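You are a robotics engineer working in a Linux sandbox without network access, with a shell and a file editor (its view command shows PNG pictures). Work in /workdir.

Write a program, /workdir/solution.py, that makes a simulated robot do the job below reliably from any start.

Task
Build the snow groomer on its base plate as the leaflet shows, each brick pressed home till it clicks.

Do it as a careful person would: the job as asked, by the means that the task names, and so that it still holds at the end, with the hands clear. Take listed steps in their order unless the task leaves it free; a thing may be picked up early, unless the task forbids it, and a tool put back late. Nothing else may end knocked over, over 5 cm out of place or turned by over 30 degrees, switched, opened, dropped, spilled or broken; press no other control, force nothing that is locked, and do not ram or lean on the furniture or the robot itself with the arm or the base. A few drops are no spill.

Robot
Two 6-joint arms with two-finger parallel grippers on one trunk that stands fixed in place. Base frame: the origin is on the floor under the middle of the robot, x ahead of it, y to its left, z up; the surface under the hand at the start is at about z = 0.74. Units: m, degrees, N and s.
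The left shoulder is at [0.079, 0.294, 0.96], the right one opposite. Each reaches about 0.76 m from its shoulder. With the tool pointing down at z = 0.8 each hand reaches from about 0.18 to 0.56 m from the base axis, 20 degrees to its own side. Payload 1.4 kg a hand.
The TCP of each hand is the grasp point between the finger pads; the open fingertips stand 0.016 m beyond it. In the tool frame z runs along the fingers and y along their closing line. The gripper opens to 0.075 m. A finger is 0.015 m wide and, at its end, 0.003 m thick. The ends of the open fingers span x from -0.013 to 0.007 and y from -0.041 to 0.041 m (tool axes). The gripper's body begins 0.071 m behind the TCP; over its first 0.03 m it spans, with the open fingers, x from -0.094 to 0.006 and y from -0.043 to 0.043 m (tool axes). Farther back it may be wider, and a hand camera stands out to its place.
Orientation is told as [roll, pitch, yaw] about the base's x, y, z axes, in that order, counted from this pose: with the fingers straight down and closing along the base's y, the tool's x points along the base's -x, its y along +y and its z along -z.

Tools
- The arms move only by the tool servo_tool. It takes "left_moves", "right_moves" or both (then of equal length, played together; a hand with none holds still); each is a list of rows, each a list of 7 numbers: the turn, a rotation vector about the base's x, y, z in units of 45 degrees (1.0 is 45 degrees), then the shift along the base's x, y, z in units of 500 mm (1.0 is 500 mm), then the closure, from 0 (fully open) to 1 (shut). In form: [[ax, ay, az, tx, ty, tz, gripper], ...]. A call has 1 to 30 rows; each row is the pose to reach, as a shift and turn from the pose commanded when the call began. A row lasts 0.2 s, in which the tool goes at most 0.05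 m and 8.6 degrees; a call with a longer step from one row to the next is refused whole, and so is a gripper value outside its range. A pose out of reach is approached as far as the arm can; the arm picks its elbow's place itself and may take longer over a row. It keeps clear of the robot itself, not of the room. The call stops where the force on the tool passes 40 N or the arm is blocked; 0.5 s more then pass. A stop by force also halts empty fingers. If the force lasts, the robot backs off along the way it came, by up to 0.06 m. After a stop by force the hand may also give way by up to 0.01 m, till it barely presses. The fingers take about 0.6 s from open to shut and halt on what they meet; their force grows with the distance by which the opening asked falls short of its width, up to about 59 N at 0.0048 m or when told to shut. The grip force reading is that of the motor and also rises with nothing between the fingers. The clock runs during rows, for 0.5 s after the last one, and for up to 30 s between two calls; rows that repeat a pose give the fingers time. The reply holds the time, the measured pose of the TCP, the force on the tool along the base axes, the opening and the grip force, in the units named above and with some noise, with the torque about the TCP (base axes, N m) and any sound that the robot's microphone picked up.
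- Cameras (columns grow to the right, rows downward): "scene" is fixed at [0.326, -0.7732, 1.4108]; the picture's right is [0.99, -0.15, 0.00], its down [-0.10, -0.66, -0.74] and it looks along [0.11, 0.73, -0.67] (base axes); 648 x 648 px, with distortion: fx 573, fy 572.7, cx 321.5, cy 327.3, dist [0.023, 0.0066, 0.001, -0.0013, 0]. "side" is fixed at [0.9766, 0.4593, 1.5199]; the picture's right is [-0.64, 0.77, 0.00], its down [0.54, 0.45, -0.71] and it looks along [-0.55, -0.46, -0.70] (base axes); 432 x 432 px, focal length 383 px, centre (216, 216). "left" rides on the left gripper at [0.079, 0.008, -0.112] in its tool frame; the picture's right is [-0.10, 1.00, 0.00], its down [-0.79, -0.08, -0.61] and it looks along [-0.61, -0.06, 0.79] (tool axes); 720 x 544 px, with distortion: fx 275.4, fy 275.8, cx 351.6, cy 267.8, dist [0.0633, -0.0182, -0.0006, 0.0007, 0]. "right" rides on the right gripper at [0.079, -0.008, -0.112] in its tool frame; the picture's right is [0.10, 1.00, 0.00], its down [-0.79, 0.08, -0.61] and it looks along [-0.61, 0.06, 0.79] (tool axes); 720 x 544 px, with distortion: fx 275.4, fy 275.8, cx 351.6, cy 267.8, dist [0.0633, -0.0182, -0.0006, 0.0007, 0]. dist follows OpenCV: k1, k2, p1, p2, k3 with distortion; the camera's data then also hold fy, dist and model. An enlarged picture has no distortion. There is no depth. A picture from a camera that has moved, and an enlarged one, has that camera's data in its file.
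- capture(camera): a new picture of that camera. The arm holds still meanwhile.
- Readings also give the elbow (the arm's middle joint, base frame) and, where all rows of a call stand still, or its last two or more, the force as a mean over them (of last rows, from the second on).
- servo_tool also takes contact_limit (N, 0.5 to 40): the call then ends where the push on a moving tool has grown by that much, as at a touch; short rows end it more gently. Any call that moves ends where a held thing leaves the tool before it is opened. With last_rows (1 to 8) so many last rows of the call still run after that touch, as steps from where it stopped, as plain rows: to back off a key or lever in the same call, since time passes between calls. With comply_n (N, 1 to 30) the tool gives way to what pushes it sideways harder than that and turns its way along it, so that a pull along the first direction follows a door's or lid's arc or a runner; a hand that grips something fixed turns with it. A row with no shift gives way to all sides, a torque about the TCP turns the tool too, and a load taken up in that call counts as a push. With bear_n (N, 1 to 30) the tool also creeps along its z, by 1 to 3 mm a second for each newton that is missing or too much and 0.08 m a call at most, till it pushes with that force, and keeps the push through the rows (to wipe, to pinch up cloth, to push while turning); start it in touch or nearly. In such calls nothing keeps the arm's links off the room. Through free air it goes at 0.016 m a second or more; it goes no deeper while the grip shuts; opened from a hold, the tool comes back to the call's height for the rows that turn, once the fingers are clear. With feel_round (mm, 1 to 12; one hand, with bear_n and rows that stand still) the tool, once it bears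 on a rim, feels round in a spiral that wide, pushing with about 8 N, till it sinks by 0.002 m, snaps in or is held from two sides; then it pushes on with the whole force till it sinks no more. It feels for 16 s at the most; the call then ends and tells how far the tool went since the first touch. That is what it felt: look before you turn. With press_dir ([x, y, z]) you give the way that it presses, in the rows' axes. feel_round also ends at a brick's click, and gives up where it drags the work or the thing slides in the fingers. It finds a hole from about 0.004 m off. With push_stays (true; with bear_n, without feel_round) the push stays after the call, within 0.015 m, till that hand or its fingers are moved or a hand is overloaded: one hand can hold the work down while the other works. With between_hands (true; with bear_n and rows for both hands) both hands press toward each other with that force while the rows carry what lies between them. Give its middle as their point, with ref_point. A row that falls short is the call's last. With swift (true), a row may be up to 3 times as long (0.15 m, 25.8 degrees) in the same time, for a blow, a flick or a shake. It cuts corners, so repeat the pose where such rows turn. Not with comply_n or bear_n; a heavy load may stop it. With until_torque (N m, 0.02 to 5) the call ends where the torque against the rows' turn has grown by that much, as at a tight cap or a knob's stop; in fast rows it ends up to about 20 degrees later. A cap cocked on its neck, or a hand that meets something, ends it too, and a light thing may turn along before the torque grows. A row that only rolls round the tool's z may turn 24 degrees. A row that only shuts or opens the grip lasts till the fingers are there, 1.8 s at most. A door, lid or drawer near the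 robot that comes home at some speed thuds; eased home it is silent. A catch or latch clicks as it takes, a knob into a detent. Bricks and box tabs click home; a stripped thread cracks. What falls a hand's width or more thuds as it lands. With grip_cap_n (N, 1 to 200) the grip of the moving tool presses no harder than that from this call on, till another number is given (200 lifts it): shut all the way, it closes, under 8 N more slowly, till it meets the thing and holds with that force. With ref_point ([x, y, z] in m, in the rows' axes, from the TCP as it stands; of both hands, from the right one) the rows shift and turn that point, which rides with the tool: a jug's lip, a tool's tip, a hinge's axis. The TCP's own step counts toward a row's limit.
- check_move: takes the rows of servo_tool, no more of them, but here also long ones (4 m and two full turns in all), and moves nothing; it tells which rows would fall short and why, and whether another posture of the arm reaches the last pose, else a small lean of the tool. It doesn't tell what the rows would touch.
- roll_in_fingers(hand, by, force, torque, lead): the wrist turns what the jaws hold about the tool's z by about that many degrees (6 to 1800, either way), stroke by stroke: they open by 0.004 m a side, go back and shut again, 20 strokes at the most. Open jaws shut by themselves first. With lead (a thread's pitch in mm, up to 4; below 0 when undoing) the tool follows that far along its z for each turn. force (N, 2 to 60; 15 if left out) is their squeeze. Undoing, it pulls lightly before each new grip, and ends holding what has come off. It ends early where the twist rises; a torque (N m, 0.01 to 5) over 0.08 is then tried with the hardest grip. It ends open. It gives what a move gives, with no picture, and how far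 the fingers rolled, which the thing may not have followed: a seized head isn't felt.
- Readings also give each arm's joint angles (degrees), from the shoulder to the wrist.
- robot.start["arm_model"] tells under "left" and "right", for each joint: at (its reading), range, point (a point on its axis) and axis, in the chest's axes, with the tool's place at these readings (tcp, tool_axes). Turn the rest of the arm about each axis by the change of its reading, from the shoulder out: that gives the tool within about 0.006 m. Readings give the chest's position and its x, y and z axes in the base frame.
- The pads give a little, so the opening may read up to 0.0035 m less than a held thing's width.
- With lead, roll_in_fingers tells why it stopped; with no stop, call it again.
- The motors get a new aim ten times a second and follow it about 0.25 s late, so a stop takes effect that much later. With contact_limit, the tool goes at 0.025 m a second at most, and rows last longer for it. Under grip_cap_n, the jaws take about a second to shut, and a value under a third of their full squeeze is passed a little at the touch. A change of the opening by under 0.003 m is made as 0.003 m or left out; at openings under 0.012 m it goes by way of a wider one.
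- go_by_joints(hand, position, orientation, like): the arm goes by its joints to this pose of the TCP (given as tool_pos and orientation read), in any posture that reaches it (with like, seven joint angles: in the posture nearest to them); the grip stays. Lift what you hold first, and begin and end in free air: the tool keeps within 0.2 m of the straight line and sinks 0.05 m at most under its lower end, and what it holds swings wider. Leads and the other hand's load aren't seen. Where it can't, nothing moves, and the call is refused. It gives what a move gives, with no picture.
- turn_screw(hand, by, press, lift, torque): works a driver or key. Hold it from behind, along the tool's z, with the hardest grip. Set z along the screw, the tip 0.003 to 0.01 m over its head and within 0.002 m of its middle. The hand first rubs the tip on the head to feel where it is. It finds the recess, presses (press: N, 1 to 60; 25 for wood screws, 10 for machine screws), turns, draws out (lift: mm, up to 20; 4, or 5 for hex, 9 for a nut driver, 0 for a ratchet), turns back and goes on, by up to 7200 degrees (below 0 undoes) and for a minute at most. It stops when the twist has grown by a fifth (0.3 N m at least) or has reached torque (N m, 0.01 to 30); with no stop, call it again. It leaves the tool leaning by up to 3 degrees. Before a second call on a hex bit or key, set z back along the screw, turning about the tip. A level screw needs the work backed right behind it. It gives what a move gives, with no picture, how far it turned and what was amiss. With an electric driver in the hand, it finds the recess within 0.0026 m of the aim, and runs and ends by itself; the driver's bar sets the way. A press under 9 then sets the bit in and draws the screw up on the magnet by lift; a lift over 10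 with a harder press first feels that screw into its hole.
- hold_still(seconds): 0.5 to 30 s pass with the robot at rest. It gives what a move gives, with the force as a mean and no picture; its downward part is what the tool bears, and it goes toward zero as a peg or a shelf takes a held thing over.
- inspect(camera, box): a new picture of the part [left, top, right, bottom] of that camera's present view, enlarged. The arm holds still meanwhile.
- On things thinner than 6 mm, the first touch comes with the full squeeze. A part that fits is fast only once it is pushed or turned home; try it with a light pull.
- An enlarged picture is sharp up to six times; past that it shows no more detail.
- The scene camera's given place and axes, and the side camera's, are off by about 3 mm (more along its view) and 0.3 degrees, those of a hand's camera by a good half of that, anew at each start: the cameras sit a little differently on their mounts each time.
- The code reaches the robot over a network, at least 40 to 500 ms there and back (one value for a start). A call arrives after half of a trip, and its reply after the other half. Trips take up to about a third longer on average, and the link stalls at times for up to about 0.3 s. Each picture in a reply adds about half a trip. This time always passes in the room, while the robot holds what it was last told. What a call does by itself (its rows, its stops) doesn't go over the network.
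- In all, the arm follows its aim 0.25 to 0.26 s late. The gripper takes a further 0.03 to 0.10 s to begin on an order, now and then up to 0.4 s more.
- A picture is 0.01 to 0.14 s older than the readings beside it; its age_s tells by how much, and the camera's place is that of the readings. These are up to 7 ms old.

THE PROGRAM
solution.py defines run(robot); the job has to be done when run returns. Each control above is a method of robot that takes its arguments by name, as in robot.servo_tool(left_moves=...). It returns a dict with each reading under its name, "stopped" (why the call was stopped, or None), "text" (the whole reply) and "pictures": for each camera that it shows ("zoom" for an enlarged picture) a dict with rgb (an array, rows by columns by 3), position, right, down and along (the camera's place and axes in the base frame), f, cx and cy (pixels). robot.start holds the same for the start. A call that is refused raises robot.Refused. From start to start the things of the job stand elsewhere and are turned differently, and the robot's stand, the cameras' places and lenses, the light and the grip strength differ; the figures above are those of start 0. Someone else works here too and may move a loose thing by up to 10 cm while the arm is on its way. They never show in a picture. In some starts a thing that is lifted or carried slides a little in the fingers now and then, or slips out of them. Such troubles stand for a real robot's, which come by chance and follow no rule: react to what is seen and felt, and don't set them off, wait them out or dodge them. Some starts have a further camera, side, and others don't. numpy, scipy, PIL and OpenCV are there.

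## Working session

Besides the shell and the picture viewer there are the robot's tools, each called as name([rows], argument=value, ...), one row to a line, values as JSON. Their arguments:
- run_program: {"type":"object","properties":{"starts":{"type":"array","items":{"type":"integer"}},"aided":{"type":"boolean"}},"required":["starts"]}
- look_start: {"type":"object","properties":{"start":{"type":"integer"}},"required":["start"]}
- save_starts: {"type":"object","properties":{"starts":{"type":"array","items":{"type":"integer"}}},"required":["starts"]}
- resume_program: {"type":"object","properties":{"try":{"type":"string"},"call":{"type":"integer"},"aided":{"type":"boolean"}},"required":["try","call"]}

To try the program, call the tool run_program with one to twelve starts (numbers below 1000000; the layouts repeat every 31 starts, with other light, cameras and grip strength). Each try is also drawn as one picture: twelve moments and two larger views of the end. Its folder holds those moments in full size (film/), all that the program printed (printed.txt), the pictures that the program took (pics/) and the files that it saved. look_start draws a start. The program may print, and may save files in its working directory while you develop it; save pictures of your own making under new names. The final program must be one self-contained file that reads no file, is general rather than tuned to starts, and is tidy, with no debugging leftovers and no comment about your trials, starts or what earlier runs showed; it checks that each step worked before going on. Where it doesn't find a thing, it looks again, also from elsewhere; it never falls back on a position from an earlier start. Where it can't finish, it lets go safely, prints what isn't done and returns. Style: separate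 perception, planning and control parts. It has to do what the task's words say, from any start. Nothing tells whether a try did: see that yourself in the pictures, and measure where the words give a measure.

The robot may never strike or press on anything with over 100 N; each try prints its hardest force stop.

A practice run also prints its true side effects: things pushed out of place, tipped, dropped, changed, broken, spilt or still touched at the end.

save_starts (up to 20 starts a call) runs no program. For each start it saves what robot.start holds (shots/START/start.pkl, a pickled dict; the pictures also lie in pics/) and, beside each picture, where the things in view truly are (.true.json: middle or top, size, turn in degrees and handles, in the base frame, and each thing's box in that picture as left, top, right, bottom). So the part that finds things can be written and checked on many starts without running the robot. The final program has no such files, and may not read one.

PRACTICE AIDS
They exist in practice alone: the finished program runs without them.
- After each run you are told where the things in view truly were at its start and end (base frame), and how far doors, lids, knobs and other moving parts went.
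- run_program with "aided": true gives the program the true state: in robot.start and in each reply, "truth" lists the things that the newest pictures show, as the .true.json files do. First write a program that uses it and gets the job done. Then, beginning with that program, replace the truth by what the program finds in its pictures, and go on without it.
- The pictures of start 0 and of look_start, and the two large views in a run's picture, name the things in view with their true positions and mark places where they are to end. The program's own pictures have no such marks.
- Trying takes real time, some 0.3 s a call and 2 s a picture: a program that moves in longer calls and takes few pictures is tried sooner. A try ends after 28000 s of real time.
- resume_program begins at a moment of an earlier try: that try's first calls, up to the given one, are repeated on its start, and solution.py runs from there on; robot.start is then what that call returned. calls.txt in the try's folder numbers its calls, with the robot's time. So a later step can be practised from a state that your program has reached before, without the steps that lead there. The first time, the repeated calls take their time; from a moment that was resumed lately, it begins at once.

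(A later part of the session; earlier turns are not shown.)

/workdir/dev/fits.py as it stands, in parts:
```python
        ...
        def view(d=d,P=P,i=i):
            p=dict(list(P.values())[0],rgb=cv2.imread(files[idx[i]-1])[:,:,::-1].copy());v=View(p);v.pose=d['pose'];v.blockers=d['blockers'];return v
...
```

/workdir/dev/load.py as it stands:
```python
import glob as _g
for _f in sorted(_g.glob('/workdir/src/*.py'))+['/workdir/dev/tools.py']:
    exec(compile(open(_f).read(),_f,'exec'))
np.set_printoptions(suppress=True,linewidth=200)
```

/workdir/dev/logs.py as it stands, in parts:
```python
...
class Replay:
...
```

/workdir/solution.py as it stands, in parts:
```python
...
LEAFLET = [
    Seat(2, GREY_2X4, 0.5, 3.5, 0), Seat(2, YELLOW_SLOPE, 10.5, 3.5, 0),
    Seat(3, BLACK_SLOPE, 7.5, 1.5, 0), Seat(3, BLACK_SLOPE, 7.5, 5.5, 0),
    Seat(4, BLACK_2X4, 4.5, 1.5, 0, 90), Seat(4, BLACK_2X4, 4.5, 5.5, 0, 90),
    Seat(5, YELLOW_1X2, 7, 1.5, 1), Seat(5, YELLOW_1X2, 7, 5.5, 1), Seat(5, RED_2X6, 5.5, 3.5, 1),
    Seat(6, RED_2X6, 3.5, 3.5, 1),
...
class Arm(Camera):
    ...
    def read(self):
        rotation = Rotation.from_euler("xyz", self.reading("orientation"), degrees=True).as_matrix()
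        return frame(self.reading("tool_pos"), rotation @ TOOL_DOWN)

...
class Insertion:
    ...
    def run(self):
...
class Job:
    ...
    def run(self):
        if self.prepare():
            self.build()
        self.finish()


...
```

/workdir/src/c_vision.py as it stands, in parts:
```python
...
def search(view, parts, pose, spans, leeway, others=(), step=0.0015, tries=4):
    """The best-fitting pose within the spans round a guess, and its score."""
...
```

```bash
cd /workdir
cat dev/logs.py dev/tools.py dev/cmd.py dev/stats.py dev/show.sh dev/sub.py dev/pics.py; ls runs/027_start130 runs/027_start130/pics | head -20; df -h /workdir | tail -1
```

```text
# offline helpers (exec after load.py)
import os,json,glob
def load_log(run): 
    run=glob.glob('/workdir/runs/%s*'%run)[0] if not os.path.isdir(run) else run
    L=pickle.load(open(run+'/log.pkl','rb'));load_log.run=run
    return L
def with_pics(L,i):
    r=dict(L[i][2]);r['pictures']={c:dict(p,rgb=cv2.imread(pic_path(L,i,c))[:,:,::-1].copy()) for c,p in r.get('pictures',{}).items()}
    return r
def pic_path(L,i,c='zoom'):
    if i==0: return '%s/pics/000_%s.png'%(load_log.run,c)
    files=sorted((f for f in glob.glob(load_log.run+'/pics/*.png') if '/000_' not in f),key=lambda f:int(os.path.basename(f).split('_')[0]))
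    return files[sum(bool(x[2].get('pictures')) for x in L[1:i])]
def read_pose(r,n): return frame(r[n+'_tool_pos'],Rotation.from_euler('xyz',r[n+'_orientation'],degrees=True).as_matrix()@TOOL_DOWN)
class Replay:
    class Refused(Exception): pass
    class End(BaseException): pass
    def __init__(s,run,stop=None):
        s.L=load_log(run);s.i=0;s.start=with_pics(s.L,0);s.stop=stop or len(s.L)-1
    def __getattr__(s,name):
        def f(**k):
            if s.i>=s.stop: raise s.End()
            s.i+=1
            assert s.L[s.i][0]==name,(s.i,s.L[s.i][0],name)
            return with_pics(s.L,s.i)
        return f
# dev-only helpers, appended to experiments
import pickle
NAMES={'light blue base plate':BASE_PLATE,'yellow two-by-four sloped brick':YELLOW_SLOPE,'grey two-by-four brick':GREY_2X4,'black two-by-two sloped brick':BLACK_SLOPE,'black two-by-four brick':BLACK_2X4,'red two-by-six brick':RED_2X6,'yellow one-by-two brick':YELLOW_1X2,'white two-by-four brick':WHITE_2X4,'red two-by-four sloped brick':RED_SLOPE,'red two-by-four building plate':RED_PLATE,'orange round brick':ORANGE_ROUND,'grey round brick':GREY_ROUND}
def true_pose(t):
    s=NAMES[t['name']]
    yaw=np.radians(t['yaw'])+(0 if s.form=='slope' or s is BASE_PLATE else np.pi/2)
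    return s,upright(*t['centre'][:2],t['foot_top_z'][0],yaw)
def overlay(view,items,others=(),k=2,crop=None):
    im=cv2.resize(view.rgb[:,:,::-1],None,fx=k,fy=k,interpolation=cv2.INTER_CUBIC)
    im=(255*(im/255.)**.7).astype(np.uint8);allp=[]
    for i,(parts,pose) in enumerate(items):
        oth=list(others)+[(s,p2@p) for j,(pp,p2) in enumerate(items) if j!=i for s,p in pp]
        e=Edges(view,parts,pose,oth)
        u=(view.project(apply(pose,e.points))+.5)*k-.5;allp.append(u)
        for x in u: cv2.circle(im,tuple(np.round(x*8).astype(int)),6,[(0,255,0),(255,0,255),(0,255,255)][i%3],-1,cv2.LINE_AA,3)
    if crop is not None and len(allp[-1]):
        c=allp[-1].mean(0).astype(int);im=cv2.getRectSubPix(im,crop,(float(c[0]),float(c[1])))
    return im
def fmt(T): return np.r_[T[:3,3]*1e3,np.degrees(rotvec(T))].round(2).tolist()
LOG=[]
_init=Link.__init__
def _start(self,robot):
    _init(self,robot);LOG.append(('start',{},dict(robot.start)))
Link.__init__=_start
_call=Link.call
def _logged(self,name,**a):
    r=_call(self,name,**a)
    extra=[x for x in r['text'].split('\n') if not x.startswith(('left_','right_','chest','time_s','right joints','left joints','taken','stops so far','stopped in')) and 'has an f, cx' not in x]
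    if extra or r['stopped']: print('   [%d]'%len(LOG),(r['stopped'] or '').split('hand): ')[-1].split('; the comm')[0],*extra)
    LOG.append((name,a,{k:v for k,v in r.items()}))
    return r
Link.call=_logged
def save_log(): pickle.dump(LOG,open('log.pkl','wb'))
def tool_pose(p,yaw,pitch=0,roll=0): return frame(p,Rotation.from_euler('xyz',[roll,pitch,yaw],degrees=True).as_matrix()@TOOL_DOWN)
def truths(link):
    t=link.readings['truth'];t=t['things'] if isinstance(t,dict) else t
    return [true_pose(x) for x in t]
# track the commanded pose through a log; print command - read
exec(open('/workdir/dev/load.py').read()); exec(open('/workdir/dev/logs.py').read())
import sys
L=load_log(sys.argv[1]);a,b=int(sys.argv[2]),int(sys.argv[3]);C={h:read_pose(L[0][2],h) for h in('left','right')}
for i,(n,k,r) in enumerate(L):
    if n!='servo_tool': continue
    h='left' if 'left_moves' in k else 'right';T=read_pose(r,h);row=np.array(k[h+'_moves'][-1])
    C[h]=displaced(C[h],np.r_[row[3:6]*.5,np.radians(row[:3]*45)]);tag=''
    if r['stopped'] or 'out of reach' in r['text'] or 'bear_n' in k: C[h]=T;tag='RESET '+('bear' if 'bear_n' in k else 'stop' if r['stopped'] else 'reach')
    base=np.array([.06,.3 if h=='left' else -.3]);e=unit(np.r_[T[:2,3]-base,0]);B=np.array([e,np.cross(UP,e),UP]);d=displacement(T,C[h])
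    if a<=i<=b: print(i,h[0],'lead',*('%5.1f'%x for x in B@d[:3]*1e3),*('%4.1f'%x for x in np.degrees(B@d[3:])),'| F',*('%5.1f'%x for x in B@r[h+'_contact_force']),*('%5.2f'%x for x in B@r[h+'_wrist_torque']),tag,str(r.get('heard',''))[:20])
# per-brick summary of insertions: offset before each landing, f = feel, numbers = force asked at the click
import sys,glob,re
tot=[]
for f in sorted(glob.glob('/workdir/runs/%s*/trace.txt'%sys.argv[1])):
    out=[];cur=None;off=None;landed=False;ask=None;pend=''
    for l in open(f):
        if 'STEP' in l or 'FINISH' in l:
            if cur is not None: out.append(cur)
            m=re.search(r'STEP BUILD (\w+) (\S+) (\w+).* (left|right) (\S+)',l);cur=m and '%s%s%s%s%s:'%(m[1][:2],m[2][:3],m[3][0],m[4][0].upper(),m[5].split('/')[0]);landed=False
        if cur is None: continue
        m=re.search(r'\sE(w?) .*off ([\d.]+)',l)
        if m: off=float(m[2])
        if ' ~ ' in l: pend+='*'*l.count('click')+'P'*l.count('pop')+'S'*('passed its limit' in l)
        m=re.search(r'press (\d+) F \S+ \S+ (\S+)',l)
        if m:
            if m[1]=='18' and not landed: cur+=' %.1f'%off;landed=True
            if int(m[1])<=4: landed=False
            if pend: cur+='(%s)%s'%(m[1],pend);pend=''
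        if ' feel ' in l: cur+='f'+pend;pend=''
        if 'TAMP' in l: cur+=' T';landed=True
        if 'MISHAP' in l: cur+=' !'
    print(f.split('/')[-2][4:],' | '.join(out))
#!/bin/bash
# usage: show.sh RUN_START [from [to]]  -- compact trace
f=$(ls -d /workdir/runs/$1*)/trace.txt
awk -F'[][]' -v a=${2:-0} -v b=${3:-99999} '$2+0>=a && $2+0<=b' $f | grep -v "${SKIP:-held 0.[6-9]\|model 0.[6-9]\|near 0.[6-9]}" | sed "s/  */ /g; s/~ {.bear_n[^}]*}/~/; s/it sank and bears again, or is held from two sides/SANK/; s/ T -\?[0-9][^d]*dt/ dt/; s/the \(left\|right\) tool went since the first touch/went/; s/ | off/ off/; s/ sc / s /" | cut -c1-${W:-130}
def sub(f,a,b,n=1):
    f='/workdir/'+f;s=open(f).read();assert s.count(a)==n,(f,a,s.count(a));open(f,'w').write(s.replace(a,b))
def cut(f,a,b,new):
    """replace from marker a up to (not including) marker b"""
    f='/workdir/'+f;s=open(f).read();assert s.count(a)==1,(f,a,s.count(a));i=s.index(a);j=s.index(b,i+1) if b else len(s);open(f,'w').write(s[:i]+new+s[j:])
import sys
exec(open('/workdir/dev/load.py').read()); import pickle; exec(open('/workdir/dev/logs.py').read())
L=load_log(sys.argv[1]); ims=[]
for i in map(int,sys.argv[2:]):
    while not (L[i][0] in('capture','inspect') and L[i][2].get('pictures')): i+=1
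    c=list(L[i][2]['pictures'])[0]
    im=cv2.imread(pic_path(L,i,c)); im=cv2.resize(im,(440,332)); cv2.putText(im,str(i),(5,25),0,0.8,(0,255,255),2); ims.append(im)
while len(ims)%3: ims.append(0*ims[0])
cv2.imwrite('/tmp/m.png',np.vstack([np.hstack(ims[i:i+3]) for i in range(0,len(ims),3)]))
runs/027_start130:
calls.txt
film
film.png
log.pkl
pics
printed.txt
solution.py
trace.txt

runs/027_start130/pics:
000_left.json
000_left.png
000_right.json
000_right.png
000_scene.json
000_scene.png
000_side.json
000_side.png
004_right.json
/dev/vda        252G  6.9G   75G   9% /
```

```bash
cd /workdir; cat src/e_calib.py; grep -h -A1 -E "^\[[0-9]+\]    shut" runs/027_*/trace.txt | grep -E "held" | awk '{print $3,$4,$5,$6,$7,$8,$9}' | head -0; grep -h -E "STEP|held" runs/027_start130/trace.txt | tail -30
```

```text
# ======================================================================================
# Perception: where the hands truly are
# ======================================================================================

class ArmModel:
    """How a hand and its camera differ from the motor readings.

    The values are the joints' offsets, their sag, the camera's mount, and the TCP's error in a middle posture.
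    The last is small, since the readings are zeroed there."""

    USUAL = np.r_[np.radians([0, -0.2, 0.6, 0, 0, 0, 0.6, 0, 0.7]), np.zeros(9)]
    SPREAD = np.r_[np.radians([0.6, 0.4, 0.6, 3.5, 2.5, 2.5, 0.3, 0.5, 0.4]), [0.002] * 3, [0.003] * 3, [0.0015] * 3]
    STRAIGHT = np.radians(12)       # the least bend of the elbow

    def __init__(self, kinematics, mount):
        self.kinematics, self.mount, self.base = kinematics, mount, kinematics.base
        self.middle = kinematics.inverse(frame((self.base[0] + 0.35, self.base[1], TABLE + 0.15), TOOL_DOWN))
        self.adopt(self.USUAL)
        self.leeway = np.array([0.05, 0.05, 0.03, 0.1, 0.1, 0.2])
        self.tips = None        # the middle between the fingertips in the camera's frame

    def adopt(self, values):
        self.values, forward = values, self.kinematics.forward
        self.shift = values[15:] - (forward(self.middle + self.offsets(self.middle)) - forward(self.middle))[:3, 3]
        self.true_mount = self.mount @ twist(values[9:15])

    def offsets(self, q):
        """True joint angles less read ones."""
        upper, fore, hand = np.moveaxis(np.sin(np.cumsum((q - self.kinematics.zero)[..., 1:4], -1)), -1, 0)
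        sag = np.stack([0 * hand, upper + 0.6 * fore - 1.2, fore - 0.9, hand, 0 * hand, 0 * hand], -1)
        return self.values[:6] + sag * np.r_[0, self.values[6:9], 0, 0]

    def shift_at(self, azimuth, bend):
        """It is the joints that make the shift, so it differs toward a stretched elbow."""
        out, link, half = outward(azimuth), self.kinematics.upper, np.maximum(bend, self.STRAIGHT) / 2
        along = out @ self.shift
        made = 2 * link * (np.cos(half - along / (2 * link * np.sin(half))) - np.cos(half))
        return self.shift + out * (made - along)[..., None]

    def forward(self, q):
        """The true pose of the tool at these readings."""
        q = q + self.offsets(q)
        azimuth, _, bend = (q - self.kinematics.zero)[:3]
        return shifted(self.kinematics.forward(q), self.shift_at(azimuth, bend))

    def correction(self, q):
        """Takes the read tool pose at these joint angles to the true one."""
        return self.forward(q) @ inv(self.kinematics.forward(q))

    def solve(self, pose):
        """For a true pose or a stack of them: the readings, the true joint angles and the bend left in the elbow."""
        kinematics = self.kinematics
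        true = kinematics.inverse(pose)
        azimuth, _, bend = np.moveaxis((true - kinematics.zero)[..., :3], -1, 0)
        left = np.sqrt(np.maximum(bend ** 2 + 8 * (outward(azimuth) @ self.shift) / kinematics.upper, 0))
        q = kinematics.inverse(shifted(pose, -self.shift_at(azimuth, (bend + left) / 2)))
        return q - self.offsets(q - self.offsets(q)), true, np.minimum(bend, left)

    def joints(self, pose):
        """The readings that go with a true pose or a stack of them; NaN where out of reach."""
        return self.solve(pose)[0]

    def margin(self, pose):
        """How far, in degrees, the pose is from a joint's end or a stretched elbow."""
        read, true, bend = self.solve(pose)
        room = np.minimum(np.minimum(read, true) - self.kinematics.low, self.kinematics.high - np.maximum(read, true))
        return np.nan_to_num(np.degrees(np.minimum(room.min(-1), bend - self.STRAIGHT)), nan=-90.0)


def finger_corner(view, guess):
    """The pixel of a finger's corner, or None unless it stands out as a dark wedge against plain ground."""
    grey = cv2.getRectSubPix(view.rgb.mean(2).astype(np.float32), (41, 41), tuple(guess))
    patch = cv2.resize(grey, None, fx=5, fy=5, interpolation=cv2.INTER_CUBIC)
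    finger, ground = np.percentile(patch[150:], 10), np.median(patch[:100])
    dark = regions(patch < (finger + ground) / 2)
    if not dark or ground < 1.5 * finger:
        return None
    column, row = pixels_of(dark[0]).T
    corner = np.array([column[row < row.min() + 12].mean(), row.min()])
    distance = np.linalg.norm(np.stack(np.meshgrid(*[np.arange(205)] * 2), -1) - corner, axis=2)
    around = patch[(distance < 35) & ~morph(dark[0], cv2.MORPH_DILATE, 21)]
    if abs(corner - 102).max() > 50 or not 0.24 < dark[0][distance < 35].mean() < 0.36:
        return None
    return guess + (corner - 102) / 5 if np.percentile(around, 97) < 1.35 * np.percentile(around, 3) else None


def find_fingertips(views, mount, opening):
    """The middle between the open fingers' corners in the camera's frame, or None."""
    lens, across, rays = views[0], np.array([0, (opening + FINGER[0, 3]) / 2, 0]), []
    for side in (-1, 1):
        guess = lens.pixels(apply(inv(mount), FINGER_POINT + side * across))
        corners = [c for c in (finger_corner(view, guess) for view in views) if c is not None]
        if not corners:
            return None
        rays.append(np.r_[(np.median(corners, axis=0) - lens.c) / lens.f, 1])
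    depths = np.linalg.lstsq(np.c_[-rays[0], rays[1]], 2 * across @ mount[:3, :3], rcond=None)[0]
    middle = depths @ rays / 2
    return middle if np.linalg.norm(apply(mount, middle) - FINGER_POINT) < 0.012 else None


@dataclass
class Sighting:
    """The base plate's pose in a hand camera's frame, with the arm's readings at that moment."""
    model: ArmModel
    q: np.ndarray
    read: np.ndarray
    plate: np.ndarray

    def seen(self):
        return self.model.correction(self.q) @ self.read @ self.model.true_mount @ self.plate


def scatter(sightings, plate):
    """How far from that pose the worst quarter of the sightings put the plate."""
    return np.percentile([gap(s.seen(), plate)[0] for s in sightings], 75)


def calibrate(sightings):
    """Fits the arms' errors so that all sightings show one level plate, and returns its pose."""
    arms = list(dict.fromkeys(s.model for s in sightings))

    def unpack(x):
        for arm, values in zip(arms, x[4:].reshape(len(arms), -1)):
            arm.adopt(values)
        return upright(*x[:4])

    def misfit(x):
        plate = unpack(x)
        terms = [(arm.values - arm.USUAL) / arm.SPREAD for arm in arms] + [[(plate[2, 3] - TABLE) / 0.01]]
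        for s in sightings:
            shift = 0.0007 + 0.002 * np.linalg.norm(s.plate[:3, 3])
            terms.append(untwist(inv(plate) @ s.seen()) / np.r_[[shift] * 3, [0.004] * 3])
        for arm in arms:
            if arm.tips is not None:
                terms.append((apply(arm.true_mount, arm.tips) - FINGER_POINT) / 0.0002)
        return np.concatenate(terms)

    guess = sightings[0].seen()
    start = np.concatenate([[*guess[:2, 3], TABLE, yaw_of(guess)]] + [arm.values for arm in arms])
    return unpack(least_squares(misfit, start, x_scale=0.003, loss="soft_l1", f_scale=2.0, max_nfev=25).x)
[400] STEP relay yellow 1x2 brick right 40/16 cost 4.5 from [0.621 0.014] to [ 0.49 -0.01] t=727
[409]    held 0.48 -1.0 5.9 -3.2 -7.5 -0.1 -1.3
[411]    held 0.51 0.4 -1.5 3.2 -4.7 -1.0 1.5
[417]    held 0.46 0.0 -0.6 0.0 -0.2 -0.0 -0.0
[424] STEP BUILD yellow 1x2 brick right 0/32 cost 0.0 from [0.433 0.013] to [0.024 0.032] t=770
[433]    held 0.77 -0.1 0.5 -0.3 0.2 0.2 -0.1
[446] STEP BUILD red 2x6 brick right 0/32 cost 0.8 from [ 0.496 -0.438] to [0. 0.] t=805
[455]    held 0.79 0.4 -0.2 0.4 0.1 -0.3 0.0
[545] STEP relay red 2x6 brick left 0/32 cost 9.4 from [0.541 0.257] to [0.47 0.07] t=955
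[555]    held 0.82 0.2 0.9 0.3 0.1 -0.6 0.1
[557]    held 0.81 0.1 -0.0 0.0 0.0 -0.3 -0.0
[562] STEP BUILD red 2x6 brick right -10/25t cost 5.2 from [0.47  0.071] to [-0.032  0.   ] t=993
[573]    held 0.79 -0.5 -1.3 0.5 0.0 0.0 -0.3
[591] STEP relay white 2x4 brick left 10/32 cost 4.6 from [0.412 0.205] to [0.45 0.05] t=1044
[600]    held 0.79 0.2 0.5 0.7 -0.0 -0.1 0.1
[602]    held 0.73 -0.0 0.1 -0.1 0.0 0.0 0.1
[607] STEP BUILD white 2x4 brick right 0/32 cost 0.4 from [0.449 0.05 ] to [0. 0.] t=1078
[618]    held 0.77 0.4 0.8 0.0 -0.0 0.1 -0.1
[738] STEP BUILD red 2x4 plate right 10/32 cost 1.3 from [ 0.576 -0.272] to [0. 0.] t=1292
[747]    held 0.78 -0.5 0.8 -0.3 0.0 0.4 -0.0
[761] STEP relay red 2x4 slope right 55/64 cost 6.6 from [ 0.734 -0.386] to [ 0.57 -0.35] t=1332
[770]    held 0.78 -2.5 -0.2 0.8 -0.1 -0.3 -2.0
[772]    held 0.78 -0.1 -0.0 0.1 -0.2 0.3 -0.1
[777] STEP BUILD red 2x4 slope right 0/64 cost 0.7 from [ 0.571 -0.348] to [-0.032  0.   ] t=1364
[787]    held 0.81 0.5 0.7 0.1 0.1 0.0 -0.0
[807] STEP BUILD grey round brick right -20/16 cost 5.2 from [ 0.362 -0.072] to [-0.024 -0.024] t=1415
[816]    held 0.56 0.1 2.7 -4.4 8.9 -3.8 -0.8
[887]    held 0.60 -0.1 0.2 -0.2 0.7 0.8 0.4
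[975] STEP BUILD orange round brick right 0/32 cost 0.2 from [0.376 0.056] to [0. 0.] t=1702
[984]    held 0.69 -0.0 1.0 1.2 0.1 -0.1 -0.2
```

```bash
cd /workdir; grep -h END runs/027_*/trace.txt; cat dev/collect.py | head -40; cat dev/replay.py | head -30; ls data; du -sh runs/02[5-9]* | head -30
```

```text
[1862] END cpu 660 MB 538
[759] END cpu 213 MB 522
[1214] END cpu 449 MB 556
[844] END cpu 304 MB 560
[1242] END cpu 410 MB 558
[1292] END cpu 444 MB 553
[1198] END cpu 454 MB 526
[1252] END cpu 399 MB 571
# replays a run with its own solution.py and stores the arguments of the plate fits
import sys,pickle,os
RUN=sys.argv[1];src=open('/workdir/runs/%s/solution.py'%RUN).read().split('# ---- dev-only tracing')[0]
exec(src);exec(open('/workdir/dev/logs.py').read())
R=Replay(RUN,int(sys.argv[2]) if len(sys.argv)>2 else None);OUT=[];_f=fit_model
def fit_model(view,parts,guesses,others=(),span=.006):
    r=_f(view,parts,guesses,others,span)
    OUT.append(dict(run=RUN,i=R.i,pose=view.pose,blockers=view.blockers,parts=[(s.name,p) for s,p in parts],guesses=list(guesses),others=[(s.name,p) for s,p in others],span=span,fit=r[0],score=r[1],who=sys._getframe(2).f_code.co_name))
    return r
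try: Job(R).run()
except (R.End,AssertionError) as e: print(RUN,'ended',R.i,e)
pickle.dump(OUT,open('/workdir/data/fits_%s.pkl'%RUN,'wb'));print(RUN,len(OUT))
import pickle,json
class Replay:
    class Refused(Exception): pass
    def __init__(s,run,start=None):
        s.log=pickle.load(open(run+'/log.pkl','rb'));s.i=0
        if s.log[0][0]=='start': s.start=s.log[0][2];s.log=s.log[1:]
        else:
            s.start=pickle.load(open(f'/workdir/shots/{start}/start.pkl','rb'))
            import sys;sys.path.insert(0,'/workdir/dev');import layouts
            s.start['truth']=json.load(open(f'/workdir/shots/{start}/pics/000_scene.true.json'))['things']
            s.start['truth']=s.log[0][2].get('truth') or s.start['truth']
    def __getattr__(s,name):
        def f(**k):
            n,a,r=s.log[s.i];s.i+=1
            assert n==name,(s.i,n,name)
            return r
        return f
fits_019_start62.pkl
fits_019_start63.pkl
fits_019_start64.pkl
fits_019_start65.pkl
fits_019_start67.pkl
fits_025_start101.pkl
fits_025_start104.pkl
fits_025_start105.pkl
fits_025_start107.pkl
fits_025_start109.pkl
fits_025_start116.pkl
477M	runs/025_start100
168M	runs/025_start101
135M	runs/025_start102
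21M	runs/025_start103
114M	runs/025_start104
138M	runs/025_start105
19M	runs/025_start106
142M	runs/025_start107
220M	runs/025_start108
119M	runs/025_start109
112M	runs/025_start116
41M	runs/025_start117
130M	runs/026_start100
104M	runs/026_start102
324M	runs/027_start124
149M	runs/027_start125
244M	runs/027_start126
151M	runs/027_start127
167M	runs/027_start128
291M	runs/027_start129
200M	runs/027_start130
244M	runs/027_start131
28M	runs/028_start1
27M	runs/028_start3
28M	runs/028_start4
27M	runs/028_start5
27M	runs/028_start7
82M	runs/029_start1
59M	runs/029_start3
53M	runs/029_start4
```

```bash
cd /workdir; cat > /tmp/h.py <<'E'
import glob,re,numpy as np
rows=[]
for f in sorted(glob.glob('/workdir/runs/02[57]_*/trace.txt')):
    cur=None
    for l in open(f):
        m=re.search(r'STEP (BUILD|relay) (\w+) (\S+) (\w+).* (left|right) (-?\d+)/(\d+)(\w*)',l)
        if m: cur=m
        m=re.search(r'^\[(\d+)\]\s+held (\S+) (.*)',l)
        if m and cur:
            v=np.array(m[3].split(),float); name=cur[2]+' '+cur[3]; w=int(cur[7])
            ax={'2x4':{32:0,64:1,25:0},'2x6':{32:0,25:0},'1x2':{16:0,32:1}}.get(cur[3],{}).get(w)
            if cur[3]=='2x2': ax=1
            rows.append((f.split('/')[-2][-3:],m[1],name,cur[1],cur[6],w,cur[8],float(m[2]),ax,v)); cur=None
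ok=[r for r in rows if r[8] is not None and 'k' not in r[6]]
A=np.array([[r[9][r[8]],r[9][3+1-r[8]],r[9][5],r[9][1-r[8]],r[9][2],r[9][3+r[8]]] for r in ok])
print(len(A),'y, roll, yaw | along, z, pitch'); 
for p in (50,90,97,100): print(p,np.percentile(abs(A),p,axis=0).round(1))
for r,a in zip(ok,A):
    if abs(a[0])>1.5 or abs(a[1])>2 or abs(a[2])>2.5 or r[7]<.6 or abs(a[5])>3: print(*r[:8],a)
for r in rows:
    if r[8] is None: print(*r[:8],r[9])
E
python /tmp/h.py
```

```text
319 y, roll, yaw | along, z, pitch
50 [0.3 0.1 0.1 0.5 0.3 0.1]
90 [0.6 0.4 0.4 1.5 1.2 0.5]
97 [0.7 0.6 0.9 2.  2.5 1.7]
100 [ 3.4  7.9  2.9  5.9 10.3 12.3]
100 215 black 2x2 BUILD 10 32  0.39 [ 0.3  0.7  0.4  2.9 -6.2  4.4]
101 214 black 2x2 BUILD 0 32  0.54 [-0.3 -0.2 -0.   0.1  1.1 -1.8]
101 432 black 2x2 BUILD 0 32  0.59 [-0.4 -0.4  0.3 -0.7 -0.6 -2.1]
104 140 black 2x2 relay 40 32  0.41 [ 0.7 -0.8 -2.9  3.5  7.5  9.5]
108 175 black 2x2 BUILD 0 32  0.51 [-0.5 -0.1  0.2 -0.7  0.1 -1.2]
108 294 black 2x4 BUILD 0 32  0.56 [ 0.5 -0.2 -0.1  0.2  0.6 -0.2]
109 242 black 2x2 relay 40 32  0.34 [ 3.4  7.9  1.   3.3 10.3 -0.5]
124 235 black 2x2 relay 20 32  0.64 [-3.1 -0.3  0.1  0.4  3.4 -0.1]
125 467 yellow 1x2 BUILD 0 32  0.57 [ 0.9 -0.3 -0.2 -0.3 -0.8  1.4]
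129 314 black 2x2 BUILD 0 32  0.57 [-0.1  0.7 -0.6  0.5  0.6 -1.7]
129 731 yellow 1x2 relay 40 16  0.51 [-0.1  0.  -0.4  2.6  1.7 12.3]
130 409 yellow 1x2 relay 40 16  0.48 [-1.  -0.1 -1.3  5.9 -3.2 -7.5]
131 764 yellow 1x2 BUILD 0 32  0.62 [ 2.1  3.4  2.1 -0.3 -0.3  0.1]
131 821 yellow 1x2 BUILD -10 32  0.58 [ 2.2  3.   1.7  1.8 -2.2  0.7]
102 787 grey round relay 0 16  0.67 [ 0.2 -0.2 -1.1 -0.2  0.1  0. ]
102 803 grey round BUILD 0 16  0.56 [ 0.3  0.6 -0.3  0.6 -0.2 -0. ]
102 831 orange round BUILD 20 32  0.71 [-0.6 -0.2 -0.3 -0.1  0.   0.2]
104 539 grey round BUILD 0 16  0.57 [ 0.1 -0.1 -0.8  0.1 -0.  -0. ]
104 570 orange round BUILD 0 32  0.71 [-0.  -0.2  0.   0.1  0.   0.1]
109 604 grey round BUILD 0 16  0.65 [-0.2 -0.5 -0.9  0.2  0.5 -0. ]
109 650 orange round relay 0 32  0.68 [ 0.9 -0.1 -0.2 -0.  -0.2  0. ]
109 667 orange round BUILD 0 32  0.71 [-0.4 -0.1  0.6  0.2  0.3 -0.1]
116 648 grey round BUILD 0 16  0.63 [ 0.2  1.6 -0.2  1.  -0.2  0. ]
116 674 orange round BUILD 0 32  0.76 [ 0.6 -0.3  0.4 -0.1 -0.1  0. ]
126 1130 grey round BUILD 0 16  0.7 [ 0.1  0.3 -2.7 -0.1  0.3 -0.2]
126 1176 orange round relay 30 32  0.67 [ 0.1 -0.1 -0.7  0.1 -0.1  0.3]
126 1193 orange round BUILD 0 32  0.69 [-0.4  1.8  1.7  0.2 -0.1 -0. ]
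127 764 grey round BUILD 0 16  0.68 [ 1.3  0.1  0.3 -0.6 -0.3  0. ]
127 800 orange round relay 0 32  0.58 [-0.4 -0.2 -0.2 -0.   0.1  0.3]
127 815 orange round BUILD 0 32  0.73 [ 0.4  0.9  0.4 -0.1 -0.1 -0.1]
128 693 grey round relay 0 16  0.68 [ 0.2  0.1  0.1 -0.5 -0.9  0. ]
128 710 grey round BUILD 0 16  0.65 [ 0.3  0.6  0.4  0.4 -0.7 -0. ]
128 997 orange round BUILD 0 32  0.81 [ 0.2  1.4  0.4  0.4 -0.3 -0.2]
129 1112 grey round relay 20 16  0.59 [ 0.1 -0.1 -0.6  0.1  2.4 -0. ]
129 1137 grey round BUILD 0 16  0.56 [ 0.5  0.3 -2.1 -0.4 -0.9  0.2]
129 1252 orange round relay 35 32  0.67 [-0.2  0.6  0.7  0.1  0.   0.2]
129 1266 orange round BUILD 0 32  0.67 [ 0.1  0.4  0.4 -0.  -0.4  0.2]
130 816 grey round BUILD -20 16  0.56 [ 0.1  2.7 -4.4  8.9 -3.8 -0.8]
130 984 orange round BUILD 0 32  0.69 [-0.   1.   1.2  0.1 -0.1 -0.2]
131 1085 grey round relay 30 16  0.66 [-0.3 -0.1 -0.2 -0.1  2.3  0. ]
131 1101 grey round BUILD 0 16  0.64 [ 1.1  0.5 -0.8  0.3 -1.2 -0. ]
131 1208 orange round relay 0 32  0.64 [ 0.4 -0.1 -0.3 -0.1 -0.2  0.2]
131 1224 orange round BUILD 0 32  0.7 [ 0.6  0.5  0.3  0.1 -0.1 -0.3]
```

```bash
cd /workdir; cat > dev/collect2.py <<'E'
# replays a run with its own solution.py and stores the arguments of held fits, seat checks and stray searches
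import sys,pickle,os
RUN=sys.argv[1];src=open('/workdir/runs/%s/solution.py'%RUN).read().split('# ---- dev-only tracing')[0]
exec(src);exec(open('/workdir/dev/logs.py').read())
R=Replay(RUN,int(sys.argv[2]) if len(sys.argv)>2 else None);OUT=[]
def keep(kind,view,**k):
    w=J.world
    OUT.append(dict(kind=kind,run=RUN,i=R.i,pose=view.pose,tool=view.tool,blockers=view.blockers,mask=np.packbits(view.hand_mask),plate=w.plate,table=w.table,
        built=[LEAFLET.index(s) for s in w.built],loose=[(b.shape.name,b.pose) for b in w.loose],**k))
_h,_e,_s=fit_held,elsewhere,find_strays
def fit_held(view,shape,held,sure):
    r=_h(view,shape,held,sure);keep('held',view,shape=shape.name,held=held,sure=sure,fit=r[0],score=r[1],grasp=J.active.load.grasp.pose);return r
def elsewhere(view,shape,pose,others):
    r=_e(view,shape,pose,others);keep('seat',view,shape=shape.name,at=pose,others=[(s.name,p) for s,p in others],fit=r);return r
def find_strays(view,shape,last,world):
    r=_s(view,shape,last,world);keep('stray',view,shape=shape.name,at=last);return r
J=Job(R)
try: J.run()
except (R.End,AssertionError) as e: print(RUN,'ended',R.i,e)
pickle.dump(OUT,open('/workdir/data/cases_%s.pkl'%RUN,'wb'));print(RUN,len(OUT))
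E
export OMP_NUM_THREADS=1
( (python dev/collect2.py 027_start130; python dev/collect2.py 025_start109 260; python dev/collect2.py 025_start104 160; python dev/collect2.py 027_start131 840; python dev/collect2.py 025_start107; python dev/collect2.py 025_start100 230 ) > /tmp/c1.txt 2>&1 &
(python dev/collect2.py 027_start128; python dev/collect2.py 027_start124 1500; python dev/collect2.py 027_start129 750; python dev/collect2.py 027_start125 ) > /tmp/c2.txt 2>&1 & ) ; sleep 1; echo started
```

```text
started
```

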